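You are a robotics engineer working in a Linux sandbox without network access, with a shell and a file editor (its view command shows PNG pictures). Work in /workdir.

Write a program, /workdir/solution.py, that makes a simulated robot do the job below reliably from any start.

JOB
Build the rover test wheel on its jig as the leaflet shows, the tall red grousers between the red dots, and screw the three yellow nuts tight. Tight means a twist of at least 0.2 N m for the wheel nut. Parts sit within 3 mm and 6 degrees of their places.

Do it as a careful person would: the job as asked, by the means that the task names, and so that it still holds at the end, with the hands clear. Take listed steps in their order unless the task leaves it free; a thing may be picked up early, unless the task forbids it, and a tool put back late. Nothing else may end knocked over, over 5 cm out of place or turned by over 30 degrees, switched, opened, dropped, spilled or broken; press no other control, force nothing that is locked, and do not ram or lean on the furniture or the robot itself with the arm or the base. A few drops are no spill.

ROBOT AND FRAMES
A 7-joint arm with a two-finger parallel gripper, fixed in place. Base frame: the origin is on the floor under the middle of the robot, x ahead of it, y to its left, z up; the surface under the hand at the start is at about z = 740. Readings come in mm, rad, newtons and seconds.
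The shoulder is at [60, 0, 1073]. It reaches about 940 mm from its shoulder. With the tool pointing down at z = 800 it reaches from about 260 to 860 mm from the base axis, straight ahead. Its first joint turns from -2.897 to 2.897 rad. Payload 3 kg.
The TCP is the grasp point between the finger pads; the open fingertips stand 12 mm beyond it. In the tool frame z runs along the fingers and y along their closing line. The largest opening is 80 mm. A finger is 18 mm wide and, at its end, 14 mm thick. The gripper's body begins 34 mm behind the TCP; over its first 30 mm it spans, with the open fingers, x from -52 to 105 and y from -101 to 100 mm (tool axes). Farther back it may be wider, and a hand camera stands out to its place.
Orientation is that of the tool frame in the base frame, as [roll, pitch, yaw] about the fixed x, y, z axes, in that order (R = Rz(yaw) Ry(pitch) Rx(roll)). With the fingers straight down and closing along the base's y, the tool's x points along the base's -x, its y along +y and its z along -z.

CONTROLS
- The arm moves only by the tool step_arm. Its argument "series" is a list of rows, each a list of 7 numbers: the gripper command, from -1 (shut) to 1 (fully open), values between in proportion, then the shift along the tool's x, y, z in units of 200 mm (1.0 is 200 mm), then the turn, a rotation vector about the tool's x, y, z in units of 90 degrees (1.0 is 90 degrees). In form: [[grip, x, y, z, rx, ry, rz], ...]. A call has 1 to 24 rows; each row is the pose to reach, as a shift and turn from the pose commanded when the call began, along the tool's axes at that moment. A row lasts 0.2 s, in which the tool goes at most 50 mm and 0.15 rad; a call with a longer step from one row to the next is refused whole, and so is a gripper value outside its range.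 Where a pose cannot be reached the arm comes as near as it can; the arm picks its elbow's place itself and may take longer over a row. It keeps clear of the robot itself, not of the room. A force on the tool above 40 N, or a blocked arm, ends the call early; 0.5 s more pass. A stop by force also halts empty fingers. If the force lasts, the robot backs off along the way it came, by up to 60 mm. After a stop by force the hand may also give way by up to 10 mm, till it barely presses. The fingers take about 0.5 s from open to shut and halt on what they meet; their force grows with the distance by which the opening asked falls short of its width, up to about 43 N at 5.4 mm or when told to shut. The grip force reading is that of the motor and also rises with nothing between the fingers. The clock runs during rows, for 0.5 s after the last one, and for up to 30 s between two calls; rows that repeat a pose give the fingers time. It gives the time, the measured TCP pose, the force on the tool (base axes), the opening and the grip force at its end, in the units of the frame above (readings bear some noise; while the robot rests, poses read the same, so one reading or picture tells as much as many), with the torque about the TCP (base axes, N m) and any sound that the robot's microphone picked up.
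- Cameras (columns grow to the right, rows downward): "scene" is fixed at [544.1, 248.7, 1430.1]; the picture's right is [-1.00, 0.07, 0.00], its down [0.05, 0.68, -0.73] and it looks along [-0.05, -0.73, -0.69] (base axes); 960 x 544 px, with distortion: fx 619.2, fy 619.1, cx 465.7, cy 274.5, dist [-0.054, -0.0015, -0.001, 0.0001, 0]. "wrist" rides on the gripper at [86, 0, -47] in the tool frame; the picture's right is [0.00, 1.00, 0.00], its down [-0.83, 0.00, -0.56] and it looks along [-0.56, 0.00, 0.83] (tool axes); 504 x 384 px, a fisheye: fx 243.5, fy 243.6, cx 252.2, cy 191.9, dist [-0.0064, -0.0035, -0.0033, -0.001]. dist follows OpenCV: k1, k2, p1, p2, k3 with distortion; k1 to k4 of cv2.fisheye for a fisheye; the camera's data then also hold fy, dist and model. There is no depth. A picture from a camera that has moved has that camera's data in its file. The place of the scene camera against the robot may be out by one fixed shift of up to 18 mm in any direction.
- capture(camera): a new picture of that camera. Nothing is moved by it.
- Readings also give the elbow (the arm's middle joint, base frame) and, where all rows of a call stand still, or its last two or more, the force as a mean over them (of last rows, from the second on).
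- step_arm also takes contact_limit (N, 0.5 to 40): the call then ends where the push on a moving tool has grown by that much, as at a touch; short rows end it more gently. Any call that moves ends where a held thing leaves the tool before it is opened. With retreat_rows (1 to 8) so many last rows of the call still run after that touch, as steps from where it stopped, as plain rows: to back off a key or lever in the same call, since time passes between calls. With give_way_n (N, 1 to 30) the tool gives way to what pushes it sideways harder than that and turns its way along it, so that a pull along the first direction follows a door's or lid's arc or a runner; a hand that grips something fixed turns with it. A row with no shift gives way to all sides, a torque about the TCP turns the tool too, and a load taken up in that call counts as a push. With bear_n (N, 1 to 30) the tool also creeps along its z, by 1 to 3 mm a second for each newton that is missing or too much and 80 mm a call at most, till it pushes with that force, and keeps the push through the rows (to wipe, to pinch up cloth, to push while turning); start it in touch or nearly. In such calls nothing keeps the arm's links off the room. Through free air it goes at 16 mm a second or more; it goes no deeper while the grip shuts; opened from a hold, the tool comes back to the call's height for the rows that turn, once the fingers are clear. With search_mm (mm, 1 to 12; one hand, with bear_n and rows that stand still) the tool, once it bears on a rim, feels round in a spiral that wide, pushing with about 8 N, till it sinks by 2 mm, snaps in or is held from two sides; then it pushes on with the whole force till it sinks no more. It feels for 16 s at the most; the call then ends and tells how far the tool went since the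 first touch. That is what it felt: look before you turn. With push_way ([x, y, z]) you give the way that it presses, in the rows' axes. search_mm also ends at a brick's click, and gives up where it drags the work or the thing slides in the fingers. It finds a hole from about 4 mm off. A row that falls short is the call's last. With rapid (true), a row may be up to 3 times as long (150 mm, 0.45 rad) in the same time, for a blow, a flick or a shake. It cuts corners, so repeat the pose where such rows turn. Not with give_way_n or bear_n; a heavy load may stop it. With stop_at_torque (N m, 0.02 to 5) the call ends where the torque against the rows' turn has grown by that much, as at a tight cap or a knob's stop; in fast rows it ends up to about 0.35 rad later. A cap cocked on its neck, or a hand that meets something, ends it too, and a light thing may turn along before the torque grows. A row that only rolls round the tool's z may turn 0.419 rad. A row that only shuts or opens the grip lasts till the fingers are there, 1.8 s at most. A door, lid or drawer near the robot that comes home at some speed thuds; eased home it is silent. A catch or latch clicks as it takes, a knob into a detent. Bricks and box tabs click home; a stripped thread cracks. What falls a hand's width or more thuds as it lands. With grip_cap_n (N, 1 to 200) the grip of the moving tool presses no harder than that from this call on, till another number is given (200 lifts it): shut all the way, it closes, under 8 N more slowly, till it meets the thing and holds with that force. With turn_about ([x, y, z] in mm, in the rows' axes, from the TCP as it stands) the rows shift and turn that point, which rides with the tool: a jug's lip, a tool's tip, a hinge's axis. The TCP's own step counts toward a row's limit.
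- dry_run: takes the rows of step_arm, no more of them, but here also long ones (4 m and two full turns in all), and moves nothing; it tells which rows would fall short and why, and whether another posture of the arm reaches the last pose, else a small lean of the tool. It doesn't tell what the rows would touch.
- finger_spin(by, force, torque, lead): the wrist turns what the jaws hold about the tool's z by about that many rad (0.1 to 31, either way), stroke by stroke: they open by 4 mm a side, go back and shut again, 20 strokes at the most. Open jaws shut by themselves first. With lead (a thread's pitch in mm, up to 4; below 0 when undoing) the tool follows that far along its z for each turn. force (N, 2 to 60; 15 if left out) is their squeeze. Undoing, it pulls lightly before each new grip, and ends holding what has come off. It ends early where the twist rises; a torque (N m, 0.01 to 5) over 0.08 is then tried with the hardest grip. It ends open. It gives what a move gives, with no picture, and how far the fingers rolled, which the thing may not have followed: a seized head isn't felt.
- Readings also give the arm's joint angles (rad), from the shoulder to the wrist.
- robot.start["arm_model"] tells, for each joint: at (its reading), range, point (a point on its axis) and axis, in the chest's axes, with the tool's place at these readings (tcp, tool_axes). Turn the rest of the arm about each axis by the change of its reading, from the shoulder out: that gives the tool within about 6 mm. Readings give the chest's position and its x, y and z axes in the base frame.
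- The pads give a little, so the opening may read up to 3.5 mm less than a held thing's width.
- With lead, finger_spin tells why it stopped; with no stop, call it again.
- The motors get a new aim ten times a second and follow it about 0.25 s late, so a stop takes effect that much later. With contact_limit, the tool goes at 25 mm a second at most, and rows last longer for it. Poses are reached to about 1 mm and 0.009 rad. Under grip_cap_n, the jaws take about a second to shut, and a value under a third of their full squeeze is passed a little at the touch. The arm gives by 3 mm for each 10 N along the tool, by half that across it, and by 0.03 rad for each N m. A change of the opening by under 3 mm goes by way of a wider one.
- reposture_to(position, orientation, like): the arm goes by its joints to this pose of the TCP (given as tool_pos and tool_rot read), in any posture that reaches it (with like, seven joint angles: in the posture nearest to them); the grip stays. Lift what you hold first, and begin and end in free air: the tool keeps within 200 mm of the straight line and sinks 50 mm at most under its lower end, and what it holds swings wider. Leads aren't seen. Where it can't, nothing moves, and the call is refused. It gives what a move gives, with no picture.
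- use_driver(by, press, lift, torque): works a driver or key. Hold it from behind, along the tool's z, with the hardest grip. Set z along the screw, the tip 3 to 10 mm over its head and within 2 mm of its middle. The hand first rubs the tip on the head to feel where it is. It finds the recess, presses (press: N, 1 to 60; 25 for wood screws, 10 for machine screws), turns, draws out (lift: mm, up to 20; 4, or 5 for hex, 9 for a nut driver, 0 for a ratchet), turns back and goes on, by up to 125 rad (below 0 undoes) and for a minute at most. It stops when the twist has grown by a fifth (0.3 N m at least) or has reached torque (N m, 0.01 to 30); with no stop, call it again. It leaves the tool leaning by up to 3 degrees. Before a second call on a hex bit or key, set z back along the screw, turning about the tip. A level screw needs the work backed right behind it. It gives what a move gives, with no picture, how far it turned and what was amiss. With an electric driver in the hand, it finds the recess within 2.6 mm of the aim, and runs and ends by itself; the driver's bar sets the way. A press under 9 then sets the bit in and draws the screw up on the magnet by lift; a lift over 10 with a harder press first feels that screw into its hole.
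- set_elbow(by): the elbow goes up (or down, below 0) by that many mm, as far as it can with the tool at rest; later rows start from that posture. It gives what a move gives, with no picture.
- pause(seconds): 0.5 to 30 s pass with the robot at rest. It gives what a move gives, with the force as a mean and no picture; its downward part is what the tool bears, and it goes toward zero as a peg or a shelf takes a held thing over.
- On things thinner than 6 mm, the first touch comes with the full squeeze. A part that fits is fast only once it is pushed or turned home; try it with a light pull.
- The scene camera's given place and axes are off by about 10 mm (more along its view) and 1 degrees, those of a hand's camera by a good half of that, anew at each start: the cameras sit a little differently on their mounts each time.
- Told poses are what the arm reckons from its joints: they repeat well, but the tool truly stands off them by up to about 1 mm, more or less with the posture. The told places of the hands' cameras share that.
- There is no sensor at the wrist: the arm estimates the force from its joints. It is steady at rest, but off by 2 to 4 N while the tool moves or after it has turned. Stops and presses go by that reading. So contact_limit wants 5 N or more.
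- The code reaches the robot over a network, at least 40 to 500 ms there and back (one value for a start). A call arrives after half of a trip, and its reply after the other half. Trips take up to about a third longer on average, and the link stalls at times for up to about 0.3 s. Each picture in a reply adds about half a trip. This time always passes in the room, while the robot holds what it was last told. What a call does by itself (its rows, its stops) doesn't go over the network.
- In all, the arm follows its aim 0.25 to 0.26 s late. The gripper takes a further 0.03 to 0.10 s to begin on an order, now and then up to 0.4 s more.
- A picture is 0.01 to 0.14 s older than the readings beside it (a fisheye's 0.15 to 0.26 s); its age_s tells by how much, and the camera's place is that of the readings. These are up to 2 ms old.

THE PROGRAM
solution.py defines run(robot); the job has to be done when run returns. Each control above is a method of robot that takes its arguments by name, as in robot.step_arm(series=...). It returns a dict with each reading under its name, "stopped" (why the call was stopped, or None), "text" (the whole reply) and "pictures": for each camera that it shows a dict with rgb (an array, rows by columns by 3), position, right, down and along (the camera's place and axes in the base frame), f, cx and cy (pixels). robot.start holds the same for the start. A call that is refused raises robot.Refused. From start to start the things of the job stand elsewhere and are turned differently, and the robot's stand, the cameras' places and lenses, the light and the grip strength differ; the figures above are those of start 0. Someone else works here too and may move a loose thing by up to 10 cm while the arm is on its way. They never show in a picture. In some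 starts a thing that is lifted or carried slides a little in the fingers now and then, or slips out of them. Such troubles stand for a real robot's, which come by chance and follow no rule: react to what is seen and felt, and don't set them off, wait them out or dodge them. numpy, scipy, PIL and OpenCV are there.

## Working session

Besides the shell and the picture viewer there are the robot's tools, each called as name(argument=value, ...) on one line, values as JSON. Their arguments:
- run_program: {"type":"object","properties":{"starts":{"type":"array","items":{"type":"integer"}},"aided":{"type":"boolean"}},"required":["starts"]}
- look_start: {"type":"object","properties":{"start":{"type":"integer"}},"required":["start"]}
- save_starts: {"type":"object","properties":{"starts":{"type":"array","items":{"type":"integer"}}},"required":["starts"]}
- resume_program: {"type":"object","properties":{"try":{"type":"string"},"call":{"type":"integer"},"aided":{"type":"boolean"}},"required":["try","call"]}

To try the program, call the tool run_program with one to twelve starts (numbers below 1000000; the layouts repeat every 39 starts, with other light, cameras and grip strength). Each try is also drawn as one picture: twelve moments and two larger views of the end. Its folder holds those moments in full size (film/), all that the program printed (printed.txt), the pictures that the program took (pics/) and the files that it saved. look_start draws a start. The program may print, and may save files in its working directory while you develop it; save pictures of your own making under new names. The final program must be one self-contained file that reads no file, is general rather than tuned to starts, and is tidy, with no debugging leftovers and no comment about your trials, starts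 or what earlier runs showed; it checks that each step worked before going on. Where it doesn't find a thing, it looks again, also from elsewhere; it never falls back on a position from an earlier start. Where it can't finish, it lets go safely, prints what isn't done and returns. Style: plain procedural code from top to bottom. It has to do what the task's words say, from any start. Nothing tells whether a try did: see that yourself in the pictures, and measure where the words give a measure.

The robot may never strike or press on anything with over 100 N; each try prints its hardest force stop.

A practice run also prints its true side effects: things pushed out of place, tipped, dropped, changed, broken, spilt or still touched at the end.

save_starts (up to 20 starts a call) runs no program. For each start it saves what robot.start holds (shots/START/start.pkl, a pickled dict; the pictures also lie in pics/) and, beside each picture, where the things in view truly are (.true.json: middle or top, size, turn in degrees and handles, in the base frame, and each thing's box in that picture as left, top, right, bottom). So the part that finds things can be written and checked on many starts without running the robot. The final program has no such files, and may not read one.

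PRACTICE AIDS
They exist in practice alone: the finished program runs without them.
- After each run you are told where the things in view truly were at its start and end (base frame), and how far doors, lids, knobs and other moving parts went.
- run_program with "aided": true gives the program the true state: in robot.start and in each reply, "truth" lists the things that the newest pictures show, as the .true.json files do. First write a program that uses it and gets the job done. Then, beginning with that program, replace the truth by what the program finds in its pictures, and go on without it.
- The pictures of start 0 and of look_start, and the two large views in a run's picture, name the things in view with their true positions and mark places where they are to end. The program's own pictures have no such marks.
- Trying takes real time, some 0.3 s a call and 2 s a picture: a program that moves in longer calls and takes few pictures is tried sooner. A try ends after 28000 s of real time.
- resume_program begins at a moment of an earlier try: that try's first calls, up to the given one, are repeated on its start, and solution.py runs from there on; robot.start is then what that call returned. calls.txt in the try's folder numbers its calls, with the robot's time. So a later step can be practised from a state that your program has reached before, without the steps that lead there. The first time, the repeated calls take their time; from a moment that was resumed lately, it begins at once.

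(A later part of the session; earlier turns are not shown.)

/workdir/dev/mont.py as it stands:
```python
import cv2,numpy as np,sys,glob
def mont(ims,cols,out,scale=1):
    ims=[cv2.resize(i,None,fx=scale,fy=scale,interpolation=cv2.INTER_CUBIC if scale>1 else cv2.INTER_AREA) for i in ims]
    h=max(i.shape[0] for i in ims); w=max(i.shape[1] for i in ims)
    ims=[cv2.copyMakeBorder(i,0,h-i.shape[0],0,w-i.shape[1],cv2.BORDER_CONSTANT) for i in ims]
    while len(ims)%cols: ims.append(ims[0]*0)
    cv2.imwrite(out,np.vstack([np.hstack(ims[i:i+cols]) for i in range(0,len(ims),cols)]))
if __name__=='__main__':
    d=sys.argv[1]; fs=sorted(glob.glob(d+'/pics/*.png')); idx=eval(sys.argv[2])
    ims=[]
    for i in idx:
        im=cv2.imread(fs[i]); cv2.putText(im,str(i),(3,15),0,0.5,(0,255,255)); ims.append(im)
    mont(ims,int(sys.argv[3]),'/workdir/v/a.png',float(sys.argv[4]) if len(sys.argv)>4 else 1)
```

```bash
cd /workdir && cat src/60_plan.py src/70_handling.py
```

```text
# ---------------------------------------------------------------- choosing grips and places

def grouser_grips(length):
    """By the blade, from back to tip, and, for one that lies, from end to end or across the back."""
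    return ([((23, 0, 40), heading(90), 3, 0), ((23, 0, 40), heading(-90), 3, 2.5)]
            + [((length / 2, 0, z), heading(a), length, dislike)
               for a in (0, 180) for z, dislike in ((44, 4), (37, 4.5), (22.5, 5))]
            + [((x, 0, 22.5), (0, 0, side), 45, 4) for side in (-1, 1) for x in (4, length - 7)]
            + [((0, 0, 40), (0, side, 0), 9.6, 9) for side in (-1, 1)])


# Each grip: point for the TCP, closing line, width, and how little it is liked.
GRIPS = {
    "flange": [((0, 0, 23), heading(a), 27.5, 0) for a in range(0, 120, 15)],
    "rim": [((-51.7, 0, 46), heading(a), 16.7, 0) for a in (0, 180)],
    "keeper": [((0, 0, 19.2), heading(a), 25, 0) for a in range(0, 120, 15)],
    "nut": [((0, 0, 26), heading(0), 25, 0), ((0, 0, 20), heading(0), 25, 1)],
    **{kind: grouser_grips(length) for kind, length in LENGTH.items()},
}
# The way from the first touch to the seat, and how much of it a part may slide down by itself.
DEPTH = {"flange": STUD_TOP - FLANGE_SEAT, "rim": STUD_TOP - RIM_SEAT, "keeper": STUD_TOP - KEEPER_SEAT,
         "nut": STUD_TOP - NUT_SEAT, "tall": 45.0, "low": 45.0}
SLIDE = {"flange": 50, "rim": 20, "keeper": 6, "nut": THREAD, "tall": 33, "low": 33}
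PLAY = 13.0                 # the fingers open this much wider than the grip, or half of it where room is short
FINGERS = skin_of(hand_solids(0.1)[:6], 2.5)
BODY = skin_of(hand_solids(0.1)[6:], 7)
WRIST = skin_of([("tube", 0, 0, 0, 70, -70, -70)], 8)


def is_on_jig(kind, pose):
    return norm((middle_of(kind, pose) - jig_pose()[:3, 3])[:2]) < 75


def height_maps(things):
    """Heights of the table and the things on a 1 mm grid about the jig, widened by several margins."""
    heights = np.full((1200, 1200), TABLE, np.float32)
    for thing in things:
        points = apply(thing["pose"], MODELS[thing["kind"]]["skin"])
        column, row = np.clip(points[:, :2] - jig_pose()[:2, 3] + 600.5, 0, 1199).astype(int).T
        np.maximum.at(heights, (row, column), points[:, 2].astype(np.float32))
    return {margin: cv2.dilate(heights, cv2.getStructuringElement(cv2.MORPH_ELLIPSE, (2 * margin + 1,) * 2))
            for margin in (1, 4, 12)}


def depth_in(heights, points):
    return (pixels_at(heights, points[:, :2] - jig_pose()[:2, 3] + 600) - points[:, 2]).max()


def finger_points(tool, opening):
    return apply(tool, FINGERS + np.sign(FINGERS) * [0, opening / 2, 0])


def rise_of(tool, opening, maps, margins=(1, 4)):
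    """How much higher the hand has to be to clear everything."""
    return max(depth_in(maps[margins[0]], finger_points(tool, opening)) + 0.5,
               depth_in(maps[margins[1]], apply(tool, BODY)) + 3, depth_in(maps[12], WRIST + wrist_of(tool)))


def strain_of(tool, slack=0):
    """How little the arm likes a pose."""
    numbers, stretch = tool_numbers(tool), stretch_of(tool)
    lean = np.degrees(norm(numbers[3:6]))
    if stretch > 712 + slack or lean > 66 + slack:
        return np.inf
    outward = np.degrees(np.arcsin(tool[:3, 2] @ heading(azimuth_of(tool[:3, 3]))))
    return (lean / 10 + max(0, abs(numbers[7]) - 135 + lean) / 12 + max(0, stretch - 695) / 8
            + max(0, outward - (stretch - 350) / 7) / 10)


def seats_for(kind):
    """The places on the wheel that still lack a part of the kind."""
    if kind in LENGTH:
        seats = [rim["pose"] @ frame(yaw=a) @ frame(SLOT_BACK, 0, SLOT_FLOOR) for rim in things_of("rim")
                 for a in range(0, 360, 40) if (a % 120 == 0) == (kind == "tall")]
    elif kind == "nut":
        seats = [jig_pose() @ frame(yaw=a) @ frame(STUD_RADIUS, 0, NUT_SEAT) for a in (0, 120, 240)]
    else:
        seats = [jig_pose() @ frame(z=STUD_TOP - DEPTH[kind])]
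    return [seat for seat in seats if not any(
        not is_loose(thing) and misfit(kind, thing["seat"], seat)[0] < 15 for thing in things_of(kind))]


def seat_near(kind, pose):
    return min((twin for seat in seats_for(kind) for twin in twins(kind, seat)),
               key=lambda twin: norm(step_between(twin, pose) * [1, 1, 1, 30, 30, 30]))


def free_spots(thing, maps):
    """Three roomy places of the table between the things of the job, not too far from the thing."""
    room, headroom = (cv2.distanceTransform((maps[1] < TABLE + height).astype(np.uint8), cv2.DIST_L2, 3)
                      for height in (2, 30))
    ranked, spots = [], []
    for x, y in itertools.product(range(-300, 301, 20), repeat=2):
        spot, cell = jig_pose()[:3, 3] + [x, y, 0], (y + 600, x + 600)
        if cv2.pointPolygonTest(state["ground"], spot[:2], False) > 0 and room[cell] > MODELS[thing["kind"]]["size"]:
            awkward = max(0, abs(norm((spot - SHOULDER)[:2]) - 560) - 90)
            awkward += 100 * sum(norm((spot - place)[:2]) < 50 for place in state["cramped"])
            ranked.append((awkward - min(room[cell], 60) - min(headroom[cell], 130)
                           + norm(spot - thing["pose"][:3, 3]) / 10, *spot))
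    for _, *spot in sorted(ranked):
        if all(norm(spot - other) > 35 for other in spots):
            spots.append(np.array(spot))
    return spots[:3]


def places_for(thing, rests, maps):
    """For each of these ways for the thing to rest, a list of such poses on the table."""
    kind, spots = thing["kind"], free_spots(thing, maps)
    rests = [shifted(rest, *-middle_of(kind, rest)[:2], -apply(rest, MODELS[kind]["hull"])[:, 2].min()) for rest in rests]
    return [[frame(*spot, yaw) @ rest for spot in spots for yaw in range(0, 360, 30)] for rest in rests]


def plan_put(kind, hold, opening, goals, maps, slack=0, bound=np.inf, via=()):
    """Cost and goal for a thing that has the pose hold in the tool frame; no goal if none is cheaper than bound."""
    best = bound, None
    if not goals:
        return best
    fall = SLIDE[kind] if is_on_jig(kind, goals[0]) else 15 * (tilt_of(goals[0]) > 60)
    turns = sorted(twins(kind, np.eye(4)), key=lambda turn: (goals[0] @ turn @ inv(hold))[2, 2])
    poses = [goal @ turn for goal in goals for turn in (turns if is_on_jig(kind, goal) else turns[:1])]
    for strain, pose in sorted(((strain_of(pose @ inv(hold), slack), pose) for pose in poses), key=lambda pair: pair[0]):
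        if strain >= best[0]:
            break
        rise = max(0.0, rise_of(pose @ inv(hold), opening, maps))
        if rise <= fall + slack and strain + rise / 10 < best[0] and can_reach(*via, pose @ inv(hold)):
            best = strain + rise / 10 - 0.2, pose
    return best


def grips_on(thing):
    """Cost, tool pose and width of each way to take the thing, the likeliest first."""
    kind, grips = thing["kind"], []
    for pose in twins(kind, thing["pose"]):
        for point, direction, width, dislike in GRIPS[kind]:
            across = pose[:3, :3] @ direction
            if abs(across[2]) > 0.35 or kind in LENGTH and pose[2, 2] < -0.7:
                continue
            if abs(across[2]) < 0.2 and tilt_of(pose) > 60:
                across = unit(across * [1, 1, 0])
            down = unit(across * across[2] - [0, 0, 1])
            upright = frame(*apply(pose, point)[0])
            upright[:3, :3] = np.column_stack([np.cross(across, down), across, down])
            detour = norm(step_between(state["aim"], upright)[3:]) / 10
            for lean in range(-50, 51, 5):
                tool = upright @ frame(pitch=lean)
                grips.append((dislike + detour + strain_of(tool), tool, width))
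    return sorted(grips, key=lambda grip: grip[0])


def bites(kind, hold, width):
    """Whether both pads get hold of the thing, and nothing else of the hand meets it."""
    points = apply(hold, MODELS[kind]["skin"])
    x, y, z = points.T
    y = y[(abs(x) < 8.3) & (z < 11.3) & (abs(y) < width / 2 + 20)]
    return len(y) and abs(np.ptp(y) - width) < 1.5 and distance_to(hand_solids(width)[6:], points[::5]).min() > 2


def plan_pick(thing, goals, maps):
    """Tool pose, width and opening of the best grip by which the thing can be brought to a goal, or None."""
    kind, best_cost, best = thing["kind"], np.inf, None
    shallowest = 5 if any(is_on_jig(kind, goal) for goal in goals) else 20
    for (cost, tool, width), play in itertools.product(grips_on(thing), (PLAY, PLAY / 2)):
        if cost >= best_cost:
            break
        rise = max(0.0, rise_of(tool, width + play, maps))
        tool = shifted(tool, z=rise)
        hold = inv(tool) @ thing["pose"]
        if rise <= shallowest and all(bites(kind, shifted(hold, *slip * tool[:3, :3].T @ unit(tool[:3, 0] * [1, 1, 0])), width)
                                      for slip in (-3, 3)):
            cost += rise / 3 + (PLAY - play) / 4 + np.clip(rise_of(tool, width + play, maps, (4, 12)), 0, 1)
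            strain, goal = plan_put(kind, hold, width + play, goals, maps, bound=best_cost - cost, via=[tool])
            if goal is not None:
                best_cost, best = cost + strain, (tool, width, width + play)
    note("plan", desc(thing), "cost %.1f" % best_cost, best and np.array([*best[1:], np.degrees(np.arcsin(best[0][2, 0])), tool_numbers(best[0])[7], stretch_of(best[0])]).round())  #D
    return best


def plan_snatch(thing, maps):
    """Tool pose, the pose to come from, and the opening to take hold of a thing anyhow,
    if need be from under the wheel; or None."""
    middle = middle_of(thing["kind"], thing["pose"])
    skin = apply(thing["pose"], MODELS[thing["kind"]]["skin"])
    around = np.vstack([apply(other["pose"], MODELS[other["kind"]]["skin"][::7]) for other in state["things"]])
    around = around[norm(around - middle, axis=1) < 250]
    grips = []
    for yaw, lean, short, rise in itertools.product(range(0, 360, 15), (-30, -15, 0, 15, 30, 45), (-18, -9, 0, 9, 18), (0, 4, 9)):
        tool = frame(*middle, yaw) @ frame(short) @ DOWN @ frame(pitch=lean)
        opening = min(2 * abs(apply(inv(tool), skin)[:, 1]).max() + PLAY, 80)
        tips = finger_points(tool, opening)[::5]
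        tool = shifted(tool, z=rise + max(0, (level_at(tips) + 1.5 - tips[:, 2]).max()))
        x, _, z = apply(inv(tool), skin).T
        bite = ((abs(x) < 8) & (z < 10)).mean()
        if bite > 0.03:
            grips.append((strain_of(tool) + opening / 10 - 30 * min(bite, 0.3), tool, opening))
    for cost, tool, opening in sorted(grips, key=lambda grip: grip[0]):
        way = [shifted(tool, *-back * unit(tool[:3, 2] * [1, 1, 0.3])) for back in range(0, 81, 10)]
        if (cost < np.inf and rise_of(way[-1], opening, maps, (4, 4)) < 0
                and all(distance_to(hand_solids(opening), apply(inv(pose), around)).min() > 1 for pose in way)
                and can_reach(way[-1], tool)):
            note("plan", desc(thing), "cost %.1f" % cost, np.array([99, opening, np.degrees(np.arcsin(tool[2, 0])), tool_numbers(tool)[7], stretch_of(tool)]).round())  #D
            return tool, way[-1], opening
    return None
# ---------------------------------------------------------------- handling the parts
# state["held"] is the thing in the fingers, state["hold"] its pose in the tool frame,
# state["width"] its width there and state["loose"] the opening that frees it.

def way_to(goal):
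    """Poses from here to the goal, all within reach; a grouser is led round the wheel, not over it."""
    way = [state["aim"], goal]
    if is_near(*way, 60, 20):
        return way
    berth = 100 if state["held"] and state["held"]["kind"] in LENGTH else 0
    for _ in range(3):
        for k in range(len(way) - 1, 0, -1):
            pose = tool_from((tool_numbers(way[k - 1]) + tool_numbers(way[k])) / 2)
            outward = (pose - jig_pose())[:2, 3]
            way.insert(k, shifted(pose, *unit(outward) * max(0, berth - norm(outward))))
    return [way[0]] + [drawn_in(pose, 712) for pose in way[1:-1]] + [goal]


def travel(goal):
    """Goes up, across and down to the pose, no higher than it takes to clear all that is known."""
    held = state["held"]
    maps = height_maps(all_but(held))
    way = way_to(goal)
    top = max(TABLE + 75, state["aim"][2, 3], goal[2, 3])
    for pose in path_through(way, 12):
        top = max(top, pose[2, 3] + rise_of(pose, max(state["opening"], state["grip"]), maps, (12, 12)) + 8)
        if held:
            load = apply(pose @ state["hold"], MODELS[held["kind"]]["skin"][::7])
            top = max(top, pose[2, 3] + depth_in(maps[12], load) + 12)
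    way = [shifted(pose, z=top - pose[2, 3]) for pose in way]
    return move(way[0], *way, goal, stride=35, turn=0.148, rest=1)


def straighten_arm():
    """Brings the elbow back up when it has swung far to one side."""
    if abs(state["joints"][2]) > 0.7:
        numbers = tool_numbers(state["aim"]) * [1, 1, 0, 0, 0, 0, 1, 0.7] + [0, 0, TABLE + 230, 0, 0, 0, 0, 0]
        travel(drawn_in(tool_from(numbers), 650))
        reposture(state["aim"])


def forget(thing):
    """Strikes off a thing that is no longer where it was, so that it is looked for there."""
    state["things"], state["lost"] = all_but(thing), middle_of(thing["kind"], thing["pose"])
    note("LOST", desc(thing))  #D


def confirm(thing, views):
    """Fits a loose thing anew where it was last seen. Tells whether the last view still shows it there."""
    kind, others = thing["kind"], all_but(thing)
    stayed = fit(kind, thing["pose"], views, spread(1, 1, 0.3, 0.1, 0.1, 1.5), others, effort=0)
    moved = fit_resting(kind, thing["pose"], views, others)
    found = moved if moved["quality"] > 1.2 * stayed["quality"] or MODELS[kind]["marks"] else stayed
    last = fit(kind, found["pose"], views[-1:], spread(0.3, 0.3, 0.3, 0, 0, 0), others, effort=0)
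    note("confirm", desc(found), np.round([stayed["quality"], moved["quality"], last["quality"]], 2), deg(step_between(thing["pose"], found["pose"]))[[0, 1, 2, 5]], deg(step_between(stayed["pose"], moved["pose"]))[[0, 1, 2, 5]])  #D
    if last["quality"] < FAINT:
        forget(thing)
        return False
    thing["pose"] = found["pose"]
    return True


def pick_up(thing, tool, width, opening):
    """Takes a loose thing by the planned grip, with two looks on the way down. Tells whether it is held."""
    planned, hold = thing["pose"], inv(tool) @ thing["pose"]
    state.update(grip=opening, misses=state["misses"] + 1)
    if not travel(shifted(tool, z=75)):
        return False
    lies_flat = thing["kind"] in LENGTH and abs(planned[2, 1]) > 0.9
    views = []
    for height, stride in ((28, 5), (-2, 2) if lies_flat else (0, 4)):
        views.append(look())
        if not confirm(thing, views) or not is_near(thing["pose"], planned, 8, 8):
            return False
        tool = thing["pose"] @ inv(hold)
        ease_to(shifted(tool, z=height), 7, stride)
    note("at grip", deg(step_between(tool, state["tool"])))  #D
    if is_near(state["tool"], tool, 3.5, 3):
        set_grip(0)
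        if abs(state["opening"] - width + 0.6) < 1.7:
            x, _, z = step_between(state["tool"], tool)[:3]
            state.update(held=thing, width=width, loose=opening, hold=shifted(hold, x, 0, z), misses=0)
            return True
        set_grip(opening)
    forget(thing)
    return False


def is_holding():
    return state["opening"] > state["width"] / 3


def gauge_hold(view):
    """Measures how the held thing sits in the fingers: as it was taken, slid down, askew or tilted."""
    kind, tool = state["held"]["kind"], view["tool"]
    plumb = tool @ frame(pitch=np.degrees(np.arctan2(-tool[2, 0], -tool[2, 2])))
    guesses = ((spread(0.8, 0.5, 0.8, 0.7, 1.5, 0.7), 0, 1.7), (spread(0.8, 0.5, 12, 0.7, 3, 0.7), 200, 1.4),
               (spread(3, 0.5, 3, 1, 2, 20), 200, 1.1), (spread(7, 0.5, 10, 1, 20, 1), 300, 1.0))
    fits = [(fit(kind, tool @ state["hold"], [view], reach, pivot=plumb, effort=effort), odds)
            for reach, effort, odds in guesses]
    found = max(fits, key=lambda pair: pair[0]["quality"] * pair[1])[0]
    note("hold", *["%s%.2f %s" % ("*" * (f is found), f["quality"], deg(f["step"])[[0, 1, 2, 4]].round(1)) for f, _ in fits])  #D
    state["hold"] = inv(tool) @ found["pose"]


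def let_go():
    """Opens the fingers; a thing that has left them before is lost."""
    thing, state["held"] = state["held"], None
    thing["pose"] = state["tool"] @ state["hold"]
    if not is_holding():
        forget(thing)
    set_grip(state["loose"])


def refit_rim(view):
    """The rim has a little play on the studs."""
    rim = things_of("rim")[0]
    found = fit("rim", rim["pose"], [view], spread(0.5, 0.5, 0.1, 0.05, 0.05, 0.7), all_but(rim), effort=0)
    note("rim", "%.2f" % found["quality"], deg(found["step"])[[0, 1, 5]])  #D
    if found["quality"] > FOUND:
        rim["pose"] = found["pose"]


def feel_for_hole():
    reply = send(np.zeros((2, 6)), bear_n=5, search_mm=3, push_way=(-state["aim"][2, :3]).tolist())
    return "sank" in (reply["stopped"] or "")


def push_in(tool, depth, rise):
    """Lowers the held part from over its seat, where the hand would have the pose tool, till it is
    rise over it. Where it meets an edge, it feels for the hole. Tells whether it went in."""
    def height():
        return state["tool"][2, 3] - tool[2, 3]

    enough = max(rise + 3, depth / 2)
    ease_to(shifted(tool, z=depth + 4), 8)
    note("over", deg(step_between(shifted(tool, z=depth + 4), state["tool"])), "rise %.1f" % rise)  #D
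    is_free = is_holding() and ease_to(shifted(tool, z=max(depth - 8, rise)), 7)
    for _ in range(3):
        if not is_holding() or not is_free and (height() < enough or not feel_for_hole()) or height() < rise + 1.5:
            break
        is_free = move(shifted(state["aim"], z=rise - height()), stride=5, contact_limit=14)
    note("in", (state["tool"] - tool)[:3, 3].round(2))  #D
    return height() < enough


def insert():
    """Brings the held part to its seat, as far down as the hand can go with it. Tells whether it went in."""
    thing, kind = state["held"], state["held"]["kind"]
    maps = height_maps(all_but(thing))
    seat = plan_put(kind, state["hold"], state["loose"], seats_for(kind), maps, slack=3)[1]
    for _ in range(4):
        if seat is None or not travel(shifted(seat @ inv(state["hold"]), z=DEPTH[kind] + 16)):
            break
        view = look()
        if not is_holding():
            break
        gauge_hold(view)
        if kind in LENGTH:
            thing["pose"] = state["tool"] @ state["hold"]
            refit_rim(view)
            seat = seat_near(kind, seat)
        tool = seat @ inv(state["hold"])
        if is_near(state["aim"], shifted(tool, z=DEPTH[kind] + 16), 9, 4):
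            if push_in(tool, DEPTH[kind], max(THREAD * (kind == "nut"), rise_of(tool, state["loose"], maps))):
                return True
            note("BLOCKED")  #D
            ease_to(shifted(state["tool"], z=tool[2, 3] + DEPTH[kind] + 6 - state["tool"][2, 3]), 30)
    return False


def set_down(choices):
    """Puts the held thing down in a pose from the first list of choices that serves, else right where it is."""
    thing = state["held"]
    maps = height_maps(all_but(thing))
    for goals in choices:
        goal = plan_put(thing["kind"], state["hold"], state["loose"], goals, maps, slack=3)[1] if is_holding() else None
        if goal is not None and travel(shifted(goal @ inv(state["hold"]), z=25)):
            gauge_hold(look())
            tool = goal @ inv(state["hold"])
            if strain_of(tool, 8) < np.inf:
                ease_to(shifted(tool, z=max(rise_of(tool, state["loose"], maps) - 2, -1.5)), 6, 2)
                let_go()
                thing["pose"] = goal
                return
    if is_holding():
        ease_to(shifted(state["aim"], z=TABLE - state["aim"][2, 3]), 6, 2)
    let_go()


def lift_hand():
    move(shifted(state["aim"], z=50), stride=15)


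def snatch(thing):
    """Takes hold of a thing anyhow and leaves it on the open table, to be looked at afresh.
    Tells whether there was a way to try."""
    maps = height_maps(all_but(thing))
    grip, state["misses"] = plan_snatch(thing, maps), 0
    if not grip:
        return False
    tool, outside, state["grip"] = grip
    note("DRAG")  #D
    if travel(outside):
        ease_to(tool, 7, 3)
        state.update(held=thing, width=3, loose=state["grip"], hold=inv(state["tool"]) @ thing["pose"])
        set_grip(0)
        ease_to(outside, 25)
        set_down(places_for(thing, [thing["pose"]], maps))
        forget(thing)
        lift_hand()
    return True
```

```bash
cd /workdir && cat src/75_nuts.py src/80_run.py; cat dev/debug.py dev/x_drop2.py dev/build.py dev/S.py dev/L.sh
```

```text
# ---------------------------------------------------------------- screwing

def roll(angle, lead=0.0):
    """Turns the hand about its own axis. Tells whether nothing stopped it."""
    turns = np.radians(np.linspace(0, angle, int(abs(angle) / 23) + 2)[1:])
    return not send([np.r_[0, 0, lead * turn / (2 * np.pi), 0, 0, turn] for turn in turns])["stopped"]


def over_nut(seat, height, twist):
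    """Tool pose in line with a stud, to grip a nut that stands at that height over its seat."""
    return frame(*seat[:3, 3], yaw=azimuth_of(seat[:3, 3]) + WRIST_MIDDLE + twist) @ frame(z=height + 28) @ DOWN


def takes_torque(torque, turns):
    """Turns the nut between the fingers, with the hardest grip. Tells whether its twist rose to the torque."""
    reply = record(state["robot"].finger_spin(by=2 * np.pi * turns, force=60, torque=torque, lead=PITCH))
    return "rose to the torque" in (reply["stopped"] or "")


def screw_down(seat, height):
    """Runs a nut down from that height with the wrist, in a grip too light to strain the thread,
    and then tightens it. Tells whether it took the torque."""
    state["grip"] = 38.0
    if not travel(over_nut(seat, height + 20, 135)) or not ease_to(over_nut(seat, height, 135), 12):
        return False
    for _ in range(round(height / PITCH * 360 / 270)):
        set_grip(22)
        is_running = state["opening"] > 23 and roll(270, PITCH)
        set_grip(34)
        if not is_running or not roll(-270):
            return False
    is_tight = takes_torque(TORQUE, 1.3) or takes_torque(TIGHT, 0.5)
    set_grip(38)
    return is_tight
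# ---------------------------------------------------------------- the job

def look_at(point, *stands):
    """Views of a point; each stand is the turn, distance and lean of one view."""
    views = []
    for stand in stands:
        pose = view_pose(point, *stand)
        state["grip"] = 80.0
        if state["things"]:
            travel(shifted(pose, z=max(0, rise_of(pose, 80, height_maps(state["things"]), (12, 12)) + 10)))
        else:
            move(pose, rest=1)
        views.append(look())
    return views


def look_round(point, distance):
    """Three views of a point, from where the wheel doesn't hide it."""
    toward = angle_of(jig_pose()[:3, 3] - point) - azimuth_of(point)
    turns = sorted((toward - 85, toward, toward + 85), key=lambda turn: wrap(turn - WRIST_MIDDLE))
    if tool_numbers(state["aim"])[7] > wrap(turns[1] - WRIST_MIDDLE):
        turns.reverse()
    return look_at(point, *[(turn, distance) for turn in turns])


def find_jig():
    """Finds the jig, first where the scene camera suggests it and then round that camera's aim,
    and calibrates the hand camera on it. Returns the views, or none if there is no jig."""
    scene = make_view(state["robot"].start["pictures"]["scene"], 80)
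    guesses = [spot_jig(scene, aim_point(scene), 500)["pose"][:3, 3]]
    guesses += [SHOULDER + 570 * heading(azimuth_of(aim_point(scene)) + angle) for angle in (0, 30, -30)]
    for guess, radius in zip(guesses, (120, 200, 200, 200)):
        unfold(view_pose(np.r_[guess[:2], TABLE], 0, 340))
        views = [look()]
        sight = spot_jig(views[0], guess, radius)
        note("sight", desc(sight))  #D
        if sight["quality"] > FOUND:
            centre = np.r_[sight["pose"][:2, 3], TABLE + 30]
            views += look_at(centre, (-85, 220), (0, 200, 20), (90, 220), (175, 250))
            jig = calibrate(views, centre)
            note(desc(jig))  #D
            if jig["quality"] > SURE:
                state["things"] = [dict(kind="jig", pose=jig["pose"], seat=None)]
                return views
            state["mount"] = np.zeros(6)
    return []


def find_parts(views):
    """Finds the things round the jig, and the ground that they stand on, where parts may be put down."""
    centre = jig_pose()[:3, 3]
    search("leaflet", views, centre, 400)
    views = views + look_at(sweep("board", np.eye(4), views, centre, 400, 1)[0][:3, 3], (90, 240), (20, 260))
    for kind in ("leaflet", "rim", "keeper", "flange", "board"):
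        search(kind, views, centre, 400)
    search_clips(views)
    search("nut", views, centre, 400)
    for kind in COUNT:
        hunt(kind, all_places())
    feet = np.vstack([apply(thing["pose"], MODELS[thing["kind"]]["hull"]) for thing in state["things"]])
    state["ground"] = cv2.convexHull(feet[feet[:, 2] < TABLE + 10, :2].astype(np.float32))


def all_places():
    """Middles of patches that cover the table round the jig, and the top of the wheel."""
    jig = jig_pose()[:3, 3]
    ring = ((200, 120), (200, 240), (200, 180), (200, 60), (200, 300), (110, 0))
    return [jig + radius * heading(azimuth_of(jig) + angle) for radius, angle in ring] + [jig + [0, 0, 103]]


def hunt(kind, places):
    """Looks about these places for the missing things of a kind, and takes a closer look at what may be one."""
    likely = seats_for(kind) + [clip["pose"] for clip in things_of("clip") if kind in LENGTH]
    size = MODELS[kind]["size"]
    for place in places:
        if not missing(kind):
            return
        leads = scour(kind, look_round(place, 240), place, 150 if place[2] < TABLE + 60 else 70, likely)
        note("leads", [desc(lead) for lead in leads[:3]])  #D
        spots, fits = [], []
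        for lead in leads:
            spot = middle_of(kind, lead["pose"])
            if missing(kind) and len(spots) < 3 and is_new(lead, FAINT) and all(norm(spot - s) > size for s in spots):
                spots.append(spot)
                fits += scour(kind, look_round(spot, 110 + 1.5 * size), spot, 20, likely)[:1]
                note("close", desc(fits[-1]), "pitch %.0f" % np.degrees(np.arcsin(-fits[-1]["pose"][2, 0])))  #D
                add_best(kind, [found for found in fits if found["quality"] > SURE])
        add_best(kind, fits)


def height_over(seat, thing, views):
    """Fits a part on the wheel, and tells how far it stands over its seat."""
    kind, half = thing["kind"], DEPTH[thing["kind"]] / 2
    home = fit(kind, seat, views, spread(0.7, 0.7, 0.7, 0.3, 0.3, 1.5), all_but(thing), effort=0)
    high = fit(kind, shifted(seat, z=half), views, spread(0.7, 0.7, half, 2, 2, 2), all_but(thing))
    found = high if high["quality"] > 1.1 * home["quality"] else home
    height = (middle_of(kind, found["pose"]) - middle_of(kind, seat))[2]
    note("seated?", kind, "home %.2f" % home["quality"], deg(home["step"])[:3], "high %.2f" % high["quality"], deg(step_between(seat, high["pose"])), "-> %.1f mm" % height)  #D
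    thing["pose"] = found["pose"]
    return height if found["quality"] > FOUND else np.inf


def check_seat(thing, views):
    """Looks, if need be from more sides, whether a part has reached its seat, or a nut its thread."""
    kind, thing["seat"] = thing["kind"], None
    seat, limit = seat_near(kind, thing["pose"]), 2 + THREAD * (kind == "nut")
    height = height_over(seat, thing, views)
    if height > limit:
        height = height_over(seat, thing, look_round(seat[:3, 3], 190))
    if height < limit:
        thing.update(seat=seat, height=max(height, 0.0), pose=seat if kind in LENGTH else thing["pose"])


def fasten(nut):
    """Screws a nut that is on its stud down and tight, and looks whether it is down."""
    for _ in range(3):
        took_torque = screw_down(nut["seat"], nut["height"])
        lift_hand()
        check_seat(nut, [look()])
        nut["tight"] = took_torque and not is_loose(nut) and nut["height"] < 2
        if nut["tight"] or is_loose(nut):
            return


def advance(thing):
    """One go at putting a loose part on the wheel, or, where no grip serves for that, at standing
    or laying it on a better place. Tells whether there was a way to try."""
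    kind, origin = thing["kind"], thing["pose"]
    if misfit(kind, origin, seat_near(kind, origin))[0] < THREAD + 2:
        check_seat(thing, look_round(origin[:3, 3], 170))
        if not is_loose(thing):
            return True
    maps = height_maps(all_but(thing))
    choices = [seats_for(kind)] + places_for(thing, MODELS[kind]["rests"][:4], maps)
    for rank, goals in enumerate(choices):
        grip = plan_pick(thing, goals, maps)
        if grip:
            break
    else:
        return False
    if rank > 1:
        state["cramped"].append(middle_of(kind, origin))
    if not pick_up(thing, *grip):
        lift_hand()
    elif rank == 0 and insert():
        let_go()
        lift_hand()
        check_seat(thing, [look()])
    else:
        set_down(choices[max(rank, 1):] + [[origin]])
        lift_hand()
    return True


def build(kind):
    """Puts all parts of a kind on the wheel, fallen ones first. Tells whether they all sit."""
    for _ in range(COUNT[kind] + 25):
        if state["lost"] is not None:
            place, state["lost"] = np.r_[state["lost"][:2], TABLE], None
            hunt(kind, [place] + all_places()[-1:] * int(norm(place - jig_pose()[:3, 3]) < 110))
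        if not any(map(is_loose, things_of(kind))):
            hunt(kind, all_places())
        loose = sorted(filter(is_loose, things_of(kind)),
                       key=lambda thing: norm((thing["pose"] - jig_pose())[:3, 3]) + 500 * abs(thing["pose"][2, 2]))
        note("=====", [desc(thing) for thing in loose[:1]])  #D
        straighten_arm()
        ways = (advance, snatch) if state["misses"] < 3 else (snatch, advance)
        if not any(way(thing) for way in ways for thing in loose):
            break
        for thing in loose:
            if kind == "nut" and not is_loose(thing):
                fasten(thing)
    return count_done(kind) == COUNT[kind]


def count_done(kind):
    return sum(not is_loose(thing) and thing.get("tight", True) for thing in things_of(kind))


def run(robot):
    mounted = told_camera(robot.start["pictures"]["wrist"]) @ inv(CAMERA)
    state.update(robot=robot, grip=80.0, mount=np.zeros(6), camera_shift=mounted[:3, 3] - robot.start["tool_pos"],
                 things=[], held=None, lost=None, cramped=[], misses=0)
    record(robot.start)
    views = find_jig()
    if not views:
        print("Not done: the jig was not found, so nothing is built.")
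        return
    find_parts(views)
    for kind in COUNT:
        if not build(kind):
            break
    for nut in things_of("nut"):
        if not is_loose(nut):
            fasten(nut)
    look_at(jig_pose()[:3, 3] + [0, 0, 70], (WRIST_MIDDLE, 240))
    for kind in COUNT:
        if count_done(kind) < COUNT[kind]:
            print(f"Not done: {COUNT[kind] - count_done(kind)} of {COUNT[kind]} {NAMES[kind]}")
    if all(count_done(kind) == COUNT[kind] for kind in COUNT):
        print("The wheel is built and its three nuts are tight.")


import time as _time
np.set_printoptions(precision=2, suppress=True, linewidth=250)
_DBG = dict(t=0.0, n=0, t0=_time.time())
_SKIP = ('t', 'tool_pos', 'tool_rot', 'contact_force', 'torque', 'opening', 'grasp_force', 'stopped', 'text', 'pictures',
         'truth', 'joint angles', 'elbow', 'chest position', 'chest axes', 'mean force', 'arm_model',
         "joints allow a turn about the tool's z of")


def note(*a):
    with open('log.txt', 'a') as f:
        print('[%d %.1f %.0f]' % (_DBG['n'], _DBG['t'], _time.time() - _DBG['t0']), *a, file=f)


def desc(t):
    if t is None:
        return 'None'
    p = t['pose']
    return '%s %s yaw %.1f tilt %.1f q %.2f' % (t['kind'], middle_of(t['kind'], p).round(2), angle_of(p[:, 0]), tilt_of(p), t.get('quality', 0))


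def deg(step):
    return np.r_[step[:3], np.degrees(step[3:])].round(2)


def note_reply(r):
    if 'arm_model' not in r:
        _DBG['n'] += 1
    _DBG['t'] = r['t']
    assert _time.time() - _DBG['t0'] < 2700, 'practice time cap'
    note('    .', r['tool_pos'], 'F', r['contact_force'], 'op', r['opening'], r['grasp_force'], 'q', np.round(r['joint angles'], 1), (r['stopped'] or '')[:160],
         {k: v for k, v in r.items() if k not in _SKIP and not k.startswith('stopped')} or '')


def note_view(r):
    import pickle
    _DBG['n'] += 1
    with open('views.pkl', 'ab') as f:
        pickle.dump(dict(n=_DBG['n'], truth=r.get('truth'), **{k: x for k, x in state.items() if k != 'robot'}), f)
    seen = _DBG.setdefault('truth', [])
    first = _DBG['n'] < 4
    for t in r.get('truth') or []:
        if not any(o['name'] == t['name'] and norm(np.subtract(o['centre'], t['centre'])) < 1.9 and abs(o['tilt'] - t['tilt']) < 3 for o in seen):
            seen.append(t)
            if not first:
                note('  TRUE', t['name'], t['centre'], 'yaw', t['yaw'], 'tilt', t['tilt'], 'in tool', apply(inv(state['tool']), np.array(t['centre']))[0].round(1))
_move = move
_budget = dict(tall=1, low=1, nut=1)
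def move(*w, **o):
    h = state['held']
    if h and o.get('stride') == 35 and len(w) > 6 and _budget.get(h['kind'], 0) > 0 and h['pose'][2, 3] > 744 and tilt_of(h['pose']) < 5 and count_done(h['kind']) >= COUNT[h['kind']] // 2:
        _budget[h['kind']] -= 1
        rng = np.random.default_rng(int(abs(h['pose'][0, 3] * 1000)))
        out = unit((w[-1] - jig_pose())[:2, 3]) * rng.uniform(5, 30) + rng.normal(0, 4, 2)
        _move(*w[:-2], drawn_in(shifted(w[-1], *out), 712), stride=35, turn=0.148)
        note('PRACTICE DROP', h['kind'], out)
        set_grip(state['width'] + 20)
        set_grip(0)
        return False
    return _move(*w, **o)
import glob,sys,re
final='final' in sys.argv
extra=[a for a in sys.argv[1:] if a.endswith('.py')]
text=''.join(open(f).read().rstrip('\n')+'\n\n\n' for f in sorted(glob.glob('/workdir/src/*.py')))
if final:
    text=''.join(l for l in text.splitlines(True) if not l.rstrip().endswith('#D')).rstrip('\n')+'\n'
else:
    text+=open('/workdir/dev/debug.py').read()
    for e in extra: text+='\n\n'+open(e).read()
compile(text,'s','exec')
open('/workdir/solution.py','w').write(text)
print(len(text.splitlines()),'lines')
"""S.py run [from to]: one line per go"""
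import sys,re
run=sys.argv[1]; a=int(sys.argv[2]) if len(sys.argv)>2 else 0; b=int(sys.argv[3]) if len(sys.argv)>3 else 10**9
out=[];cur=None
def r1(s): return re.sub(r'\s+',' ',re.sub(r'-?\d+\.\d*',lambda m:'%.0f'%float(m.group()),s)).replace('[ ','[').replace(' ]',']')
for l in open(f'/workdir/runs/{run}/log.txt',errors='ignore'):
    m=re.match(r'\[(\d+) ([\d.]+) \d+\] (.*)',l)
    if not m: continue
    n=int(m[1]); s=m[3].strip()
    if not a<=n<=b: continue
    if s.startswith('=====') or cur is None:
        k=re.search(r"'(\w+) (\[.*?\]).*tilt ([\d.]+)",s)
        cur=['%d %s'%(n,'%s%s t%s'%(k[1],r1(k[2]),r1(k[3])) if k else '-')]; out.append(cur)
    def add(x):
        if cur[-1]!=x: cur.append(x)
    if s.startswith('plan'): add('P'+r1(s.split('cost')[1]).replace(' inf None','-')+' '*(len(cur)%2))
    elif s.startswith('confirm'):
        q=float(re.search(r' q ([\d.]+)',s)[1]); last=float(re.search(r'q [\d.]+ \[(.*?)\]',s)[1].split()[-1])
        if min(q,last)<.4: add('conf%.2f/%.2f'%(q,last))
    elif s.startswith('hold'):
        qs=re.findall(r'(\*?)(\d\.\d\d) (\[.*?\])',s)
        if not qs[0][0] or float(qs[0][1])<.4: add('hold '+' '.join(x+q+(r1(d) if x else '') for x,q,d in qs))
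    elif s.startswith('at grip'):
        v=[float(x) for x in re.findall(r'-?\d+\.\d*',s)]
        if max(map(abs,v))>1.9: add('!'+r1(s))
    elif s.startswith('seated'):
        h=float(re.search(r'-> (-?[\d.]+)',s)[1]); q=float(re.search(r'home ([\d.]+)',s)[1]); add('seat%.2f/%.1f'%(q,h) if h>1.2 or q<.4 else 'ok')
    elif s.startswith(('LOST','BLOCKED','PRACTICE','DRAG')): add(s.split()[0])
    elif s.startswith('leads'): add('leads'+str(re.findall(r'q ([\d.]+)',s)[:1])[2:-2])
    elif s.startswith('close'): k=re.search(r'(\[.*?\]).*tilt ([\d.]+) q ([\d.]+) pitch (.*)',s); add('close%s t%s p%s q%s'%(r1(k[1]),r1(k[2]),k[4],k[3]))
    elif s.startswith('TRUE'):
        k=re.search(r'TRUE (\w+ \w+) (\[.*?\]).*tilt (\d+) in tool \[(.*)\]',s)
        if k and max(abs(float(x)) for x in k[4].split())>60 and float(k[2][1:-1].split(',')[2])<790 and 'tin' not in k[1] and not ('hub' in k[1] and '782' in k[2]) and 'leaf' not in k[1] and 'board' not in k[1]: add('T:%s%s t%s'%(k[1][:4],r1(k[2]).replace(',',''),k[3]))
    elif s.startswith('.'):
        for key,tag in (('passed its limit','FORCE'),('left the tool','SLIP'),('reach','REACH'),('short','SHORT'),('blocked','ARMBLOCK'),('sank','sank')):
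            if key in s: add(tag+(str(n) if tag in('FORCE','SLIP','ARMBLOCK') else ''))
plain=0
for c in out:
    if c[0].endswith(' -'): c[:]=[x for x in c if not x.startswith('T:')]
    if len(c)==1: continue
    if len(c)==3 and c[2]=='ok' and '-v' not in sys.argv: plain+=1; continue
    print(re.sub(' +',' ',' '.join(c))[:420])
print('plain',plain)
#!/bin/bash
# L.sh run from to
awk -v a=$2 -v b=$3 '{n=substr($1,2)+0; if(n>=a&&n<=b)print}' /workdir/runs/$1/log.txt | sed -E 's/^\[([0-9]+) [0-9.]+ [0-9]+\]/\1/; s/ q \[[^]]*\]//; s/  */ /g; s/stopped in row ([0-9]+): the force on the tool changed by as much as was asked[^{]*/TOUCH r\1 /; s/, / /g' | cut -c1-${4:-200}
```

```bash
cd /workdir && for s in 16 22 25 23; do echo "== $s"; python3 dev/S.py 025_start$s; done; cat dev/lib.py; ls runs/025_start16 runs/025_start16/film
```

```text
== 16
0 - leads0.34 leads0.50 close[466 484 767] t0 p0 q0.53
69 rim[200 537 764] t0 P -0 [17 30 0 -33 459] sank ok
108 tall[505 449 767] t0 P 0 [3 16 -0 -49 554] PRACTICE LOST T:tall[450 658 743] t90 leads0.54 close[450 658 743] t90 p6 q0.48
141 tall[450 658 743] t90 P- P- P- P- P- P 0 [3 16 0 -45 622] ok
159 tall[450 658 743] t90 P- P- P- P- P- 
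plain 2
== 22
41 rim[286 491 764] t0 P -0 [17 30 -0 -26 438] hold 0.30 *0.71[0 0 2 -0] 0.71 0.71 sank ok
79 tall[557 302 767] t0 P -0 [3 16 0 -43 504] PRACTICE LOST T:tall[299 573 743] t90 leads0.65 close[300 572 742] t90 p6 q0.61
112 tall[300 572 742] t90 P- P- P 7 [45 58 0 71 537] FORCE128
129 tall[276 596 743] t90 P- P 18 [38 50 -25 10 509] T:tall[275 596 743] t90 hold 0.32 *0.42[-1 -0 4 0] 0.22 0.56
143 tall[256 536 762] t180 P 0 [3 16 0 92 487] T:tall[255 538 762] t180 ok
180 low[576 381 767] t0 P 5 [26 38 0 42 559] hold *0.37[0 0 -0 -2] 0.38 0.45 0.43 ok
238 low[661 378 767] t0 P -0 [3 16 0 -43 637] PRACTICE LOST T:low [527 593 744] t90 leads0.61 close[528 592 744] t88 p11 q0.55
271 low[528 592 744] t88 P- P- P- P- P- P -0 [3 16 0 -38 511] ok
290 low[528 592 744] t88 P- P- P- P- P- P -0 [3 16 0 -40 642] ok
309 low[528 592 744] t88 P- P- P- P- P- P 4 [99 64 -0 111 693] DRAG LOST T:low [507 584 744] t90 leads0.49 close[508 584 743] t90 p9 q0.57
336 low[508 584 743] t90 P- P- P- P- P- 
plain 5
== 25
22 flange[514 643 750] t0 P 4 [28 40 -0 -100 707] sank ok
41 rim[209 600 764] t0 P -0 [17 30 -0 23 488] T:slot[122 588 765] t0 conf0.41/0.04 LOST leads0.75 close[123 588 764] t0 p-0 q0.70
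109 tall[527 312 767] t0 P 0 [3 16 0 -36 485] PRACTICE LOST T:tall[503 593 762] t0 leads0.53 close[503 593 761] t0 p0 q0.55
142 tall[503 593 761] t0 P 5 [3 16 10 -54 697] conf0.51/0.05 LOST leads0.54 close[502 594 765] t0 p-0 q0.49
171 tall[502 594 765] t0 P 2 [3 16 0 -54 661] conf0.26/0.00 LOST leads0.49 close[503 594 762] t0 p0 q0.48
198 tall[503 594 762] t0 P 5 [3 16 10 -54 697] conf0.49/0.05 LOST leads0.49 close[503 593 762] t0 p-0 q0.48
225 tall[503 593 762] t0 P -4 [99 24 -0 -56 669] DRAG LOST T:tall[240 612 762] t0 leads0.47 close[240 612 762] t1 p-1 q0.40
274 tall[612 323 768] t0 P 3 [3 16 0 -33 562] seat0.41/1.7
347 low[571 355 768] t0 P -0 [3 16 0 -37 550] PRACTICE LOST T:low [359 495 762] t0 leads0.33 close[385 509 760] t91 p-70 q0.21 leads0.25
409 low[560 272 768] t0 P 0 [3 16 -0 -32 497] ok leads0.46 close[113 709 758] t97 p69 q0.27 close[134 730 757] t92 p71 q0.32
460 low[134 730 757] t92 P- P 19 [10 23 -28 -93 619] conf0.28/0.20 LOST leads0.33 close[236 837 753] t90 p-85 q0.36 close[186 806 761] t90 p-29 q0.31 close[173 807 755] t89 p78 q0.31
510 low[236 837 753] t90 P 22 [3 16 -30 -85 694] conf0.24/0.24 conf0.28/0.35 LOST leads0.40 close[251 891 760] t93 p71 q0.39 close[239 880 753] t90 p78 q0.42 close[212 852 758] t83 p71 q0.33
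560 low[239 880 753] t90 P- P- P- P- P- 
plain 7
== 23
59 tall[301 683 767] t0 P 7 [38 50 0 -112 641] sank ok
78 tall[369 555 768] t0 P -0 [3 16 -0 -13 557] PRACTICE LOST T:tall[184 737 762] t0 leads0.60 close[185 738 762] t1 p0 q0.56
111 tall[185 738 762] t1 P 6 [3 16 10 -39 705] conf0.52/0.25 ok
147 low[309 610 767] t0 P 6 [26 38 -0 -108 577] conf0.48/0.28 ok
203 low[361 617 767] t0 P 5 [3 16 15 -18 659] PRACTICE LOST T:low [206 786 744] t90 leads0.60 close[206 786 744] t90 p9 q0.57
236 low[206 786 744] t90 P- P- P- P- P- P 0 [3 16 0 -14 696] ok
254 low[206 786 744] t90 P- P- P- P- P- P -0 [3 16 0 -9 588] ok
272 low[206 786 744] t90 P- P- P- P- P- P 4 [99 57 -0 -7 707] DRAG hold 0.09 0.10 *0.16[-3 0 -3 1] 0.16 LOST T:low [1 521 744] t90 leads0.57 close[2 521 743] t90 p9 q0.57
304 low[2 521 743] t90 P- P 17 [26 38 45 8 536] hold 0.34 *0.46[0 0 -1 4] 0.54 0.52
321 low[6 517 763] t180 P 3 [3 16 0 -54 450] T:low [3 517 762] t0 ok
361 nut[337 477 759] t0 P -0 [25 38 -0 42 473] seat0.14/5.6 ok
413 nut[378 480 759] t0 P -0 [25 38 0 -89 496] PRACTICE LOST T:whee[-195 657 752] t90 leads0.00
448 nut[432 487 759] t0 P -0 [25 38 0 124 533] sank seat0.14/5.9 ok leads0.12 leads0.00 leads0.15 leads0.00 leads0.19 leads0.00
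575 - ok
plain 6
import glob,pickle,json,time,sys
for _f in sorted(glob.glob('/workdir/src/*.py')): exec(compile(open(_f).read(),_f,'exec'))
from mont import mont
np.set_printoptions(precision=2,suppress=True,linewidth=200)
state.update(camera_shift=np.zeros(3),mount=np.zeros(6))
def draw(view,things,scale=2,crop=None,gamma=0.7):
    im=(255*(view['image'][...,::-1]/255)**gamma).astype(np.uint8)
    im=cv2.resize(im,None,fx=scale,fy=scale,interpolation=cv2.INTER_CUBIC)
    for t in things:
        P,_=visible_edges(t['kind'],t['pose'],view['camera'][:3,3],[o for o in things if o is not t])
        for u in project(view,apply(t['pose'],P)):
            cv2.circle(im,tuple(((u+.5)*scale-.5).round().astype(int).tolist()),1 if scale>=2 else 0,(0,255,0) if pixels_at(view['free'],u) else (255,0,255),-1)
    if crop:
        c=project(view,middle_of(things[0]['kind'],things[0]['pose']))*scale
        im=cv2.getRectSubPix(im,(crop,crop),(float(c[0]),float(c[1])))
    return im
def desc(t):
    p=t['pose']; return '%s %s yaw %.1f tilt %.1f q %.2f'%(t['kind'],middle_of(t['kind'],p).round(2),angle_of(p[:,0]),tilt_of(p),t.get('quality',0))
def load_pic(path):
    p=json.load(open(path[:-4]+'.json')); p={k:(np.array(v) if isinstance(v,list) else v) for k,v in p.items()}
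    p['rgb']=cv2.imread(path)[...,::-1].copy(); return p
def pics(run,cam='wrist'): return [load_pic(f) for f in sorted(glob.glob(f'/workdir/runs/{run}/pics/*_{cam}.png'))]
def note(*a): print(*a)
def deg(step): return np.r_[step[:3], np.degrees(step[3:])].round(2)
def truth(n):
    return json.load(open(f'/workdir/shots/{n%39}/pics/000_scene.true.json'))['things']
def dumps(run):
    out={}
    with open(f'/workdir/runs/{run}/views.pkl','rb') as f:
        while True:
            try: d=pickle.load(f)
            except EOFError: break
            out[d['n']]=d
    fs=[f for f in sorted(glob.glob(f'/workdir/runs/{run}/pics/*.png'),key=lambda f:int(f.split('/')[-1].split('_')[0])) if '/000_' not in f]
    for d,f in zip(out.values(),fs): d['file']=f
    return out
def view_at(D,n):
    state.update(D[n]); return make_view(load_pic(D[n]['file']),D[n]['opening'])
runs/025_start16:
calls.txt
film
film.png
log.txt
pics
printed.txt
solution.py
views.pkl

runs/025_start16/film:
00_0s.png
01_19s.png
02_42s.png
03_77s.png
04_104s.png
05_135s.png
06_152s.png
07_180s.png
08_217s.png
09_260s.png
10_305s.png
11_340s.png
```

```bash
cd /workdir && for s in 17 21; do echo "== $s"; python3 dev/S.py 025_start$s | cut -c1-330; done
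```

```text
== 17
77 tall[613 99 767] t0 P 0 [3 16 0 -63 484] PRACTICE LOST T:tall[729 313 762] t0 leads0.60 close[728 313 762] t0 p-0 q0.58
110 tall[728 313 762] t0 P 4 [3 16 10 -71 692] conf0.27/0.00 LOST leads0.61 close[728 313 762] t0 p0 q0.59
137 tall[728 313 762] t0 P 4 [3 16 10 -72 691] conf0.30/0.00 LOST leads0.59 close[728 313 762] t0 p0 q0.61
164 tall[728 313 762] t0 P 4 [3 16 10 -72 692] conf0.26/0.00 LOST leads0.62 close[728 314 762] t0 p0 q0.56
191 tall[728 314 762] t0 P -2 [99 40 15 -100 690] DRAG hold 0.09 0.09 *0.73[0 -0 1 -0] 0.09 LOST T:tall[457 376 762] t0 leads0.58 close[456 376 762] t0 p-0 q0.58
318 low[740 88 767] t0 P -0 [3 16 -0 -60 613] PRACTICE LOST leads0.26 leads0.41 close[685 270 841] t12 p-12 q0.23
360 low[602 48 767] t0 P 2 [3 16 0 122 474] sank ok
379 low[736 36 767] t0 P -0 [3 16 0 -56 604] BLOCKED
421 low[436 316 762] t0 P -0 [3 16 0 -87 420] T:low [437 316 762] t0 BLOCKED
463 low[416 316 762] t0 P -0 [3 16 0 -89 405] T:low [418 316 762] t0 BLOCKED
505 low[416 316 762] t0 P -0 [3 16 0 -89 405] BLOCKED
547 low[416 316 762] t0 P -0 [3 16 0 -89 405] BLOCKED
590 low[416 316 762] t0 P -0 [3 16 0 -59 407] BLOCKED
634 low[416 316 762] t0 P -0 [3 16 0 -59 407] BLOCKED
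plain 8
== 21
78 tall[280 -641 768] t0 P 1 [3 16 0 -14 598] PRACTICE LOST T:tall[408 -615 748] t104 leads0.60 close[408 -615 749] t104 p7 q0.56
114 tall[408 -615 749] t104 P- P- P- P- P- P 0 [3 16 0 -13 682] ok
133 tall[408 -615 749] t104 P- P- P- P- P- P 4 [99 72 -0 132 646] DRAG hold 0.07 0.03 0.27 *0.34[-1 0 2 29] LOST T:tall[186 -467 743] t90 leads0.58 close[186 -467 743] t90 p6 q0.65
165 tall[186 -467 743] t90 P- P 19 [38 50 -25 7 365] SLIP174 LOST T:tall[178 -462 743] t90 leads0.56 close[178 -463 743] t90 p6 q0.64
194 tall[178 -463 743] t90 P- P 20 [38 50 -25 -7 349]
212 tall[431 -311 762] t0 P 1 [3 16 0 -128 406] T:tall[431 -312 762] t0 seat0.35/6.7 ok
299 low[383 -718 768] t0 P 2 [3 16 -5 -17 698] PRACTICE LOST T:low [473 -453 753] t90 leads0.62 close[473 -454 754] t90 p90 q0.62
333 low[473 -454 754] t90 P 22 [10 23 50 10 623] 
338 low[479 -461 754] t90 P 22 [10 23 50 11 629] conf0.36/0.36 conf0.36/0.39 !at grip [8 -0 -7 0 0 0] LOST leads0.68 close[473 -454 754] t90 p90 q0.61
367 low[473 -454 754] t90 P 22 [10 23 50 10 622] conf0.27/0.27 conf0.31/0.30 hold 0.20 *0.28[-0 0 -17 1] 0.19 0.15 hold 0.23 0.37 *0.53[-1 0 -0 0] 0.16 T:low [468 -406 745] t89 seat0.19/0.1 seat0.24/0.5
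401 low[441 -475 806] t0 seat0.21/16.7 seat0.23/0.5 P 4 [3 16 0 -141 523] LOST leads0.61 close[469 -407 746] t91 p-1 q0.59
451 low[469 -407 746] t91 P- P 19 [26 38 -25 -133 485] SLIP460 LOST T:low [483 -416 745] t89 T:keep[539 -390 748] t0 leads0.61 close[644 -243 754] t90 p-6 q0.42 close[483 -417 745] t91 p-1 q0.57
492 low[483 -417 745] t91 P- P 18 [26 38 45 54 484] conf0.35/0.35 hold *0.35[-0 0 -0 0] 0.41 0.43 0.46
507 low[191 -451 762] t180 P -0 [3 16 0 -34 401] T:low [190 -451 762] t0 ok
525 low[244 -678 768] t0 P -0 [3 16 0 -11 628] hold *0.21[0 -0 0 0] 0.22 0.24 0.19 sank T:low [400 -583 770] t0 seat0.13/-0.1 seat0.37/0.3
575 keeper[529 -387 748] t0 P -0 [25 38 -0 60 531] conf0.16/0.16 LOST leads0.84 close[540 -391 748] t1 p1 q0.86
599 keeper[540 -391 748] t1 P -0 [25 38 -0 125 541] hold 0.49 *0.72[-0 0 4 0] 0.75 0.75 ok
617 nut[263 -556 759] t0 P 3 [25 38 -10 70 528] 
plain 7
```

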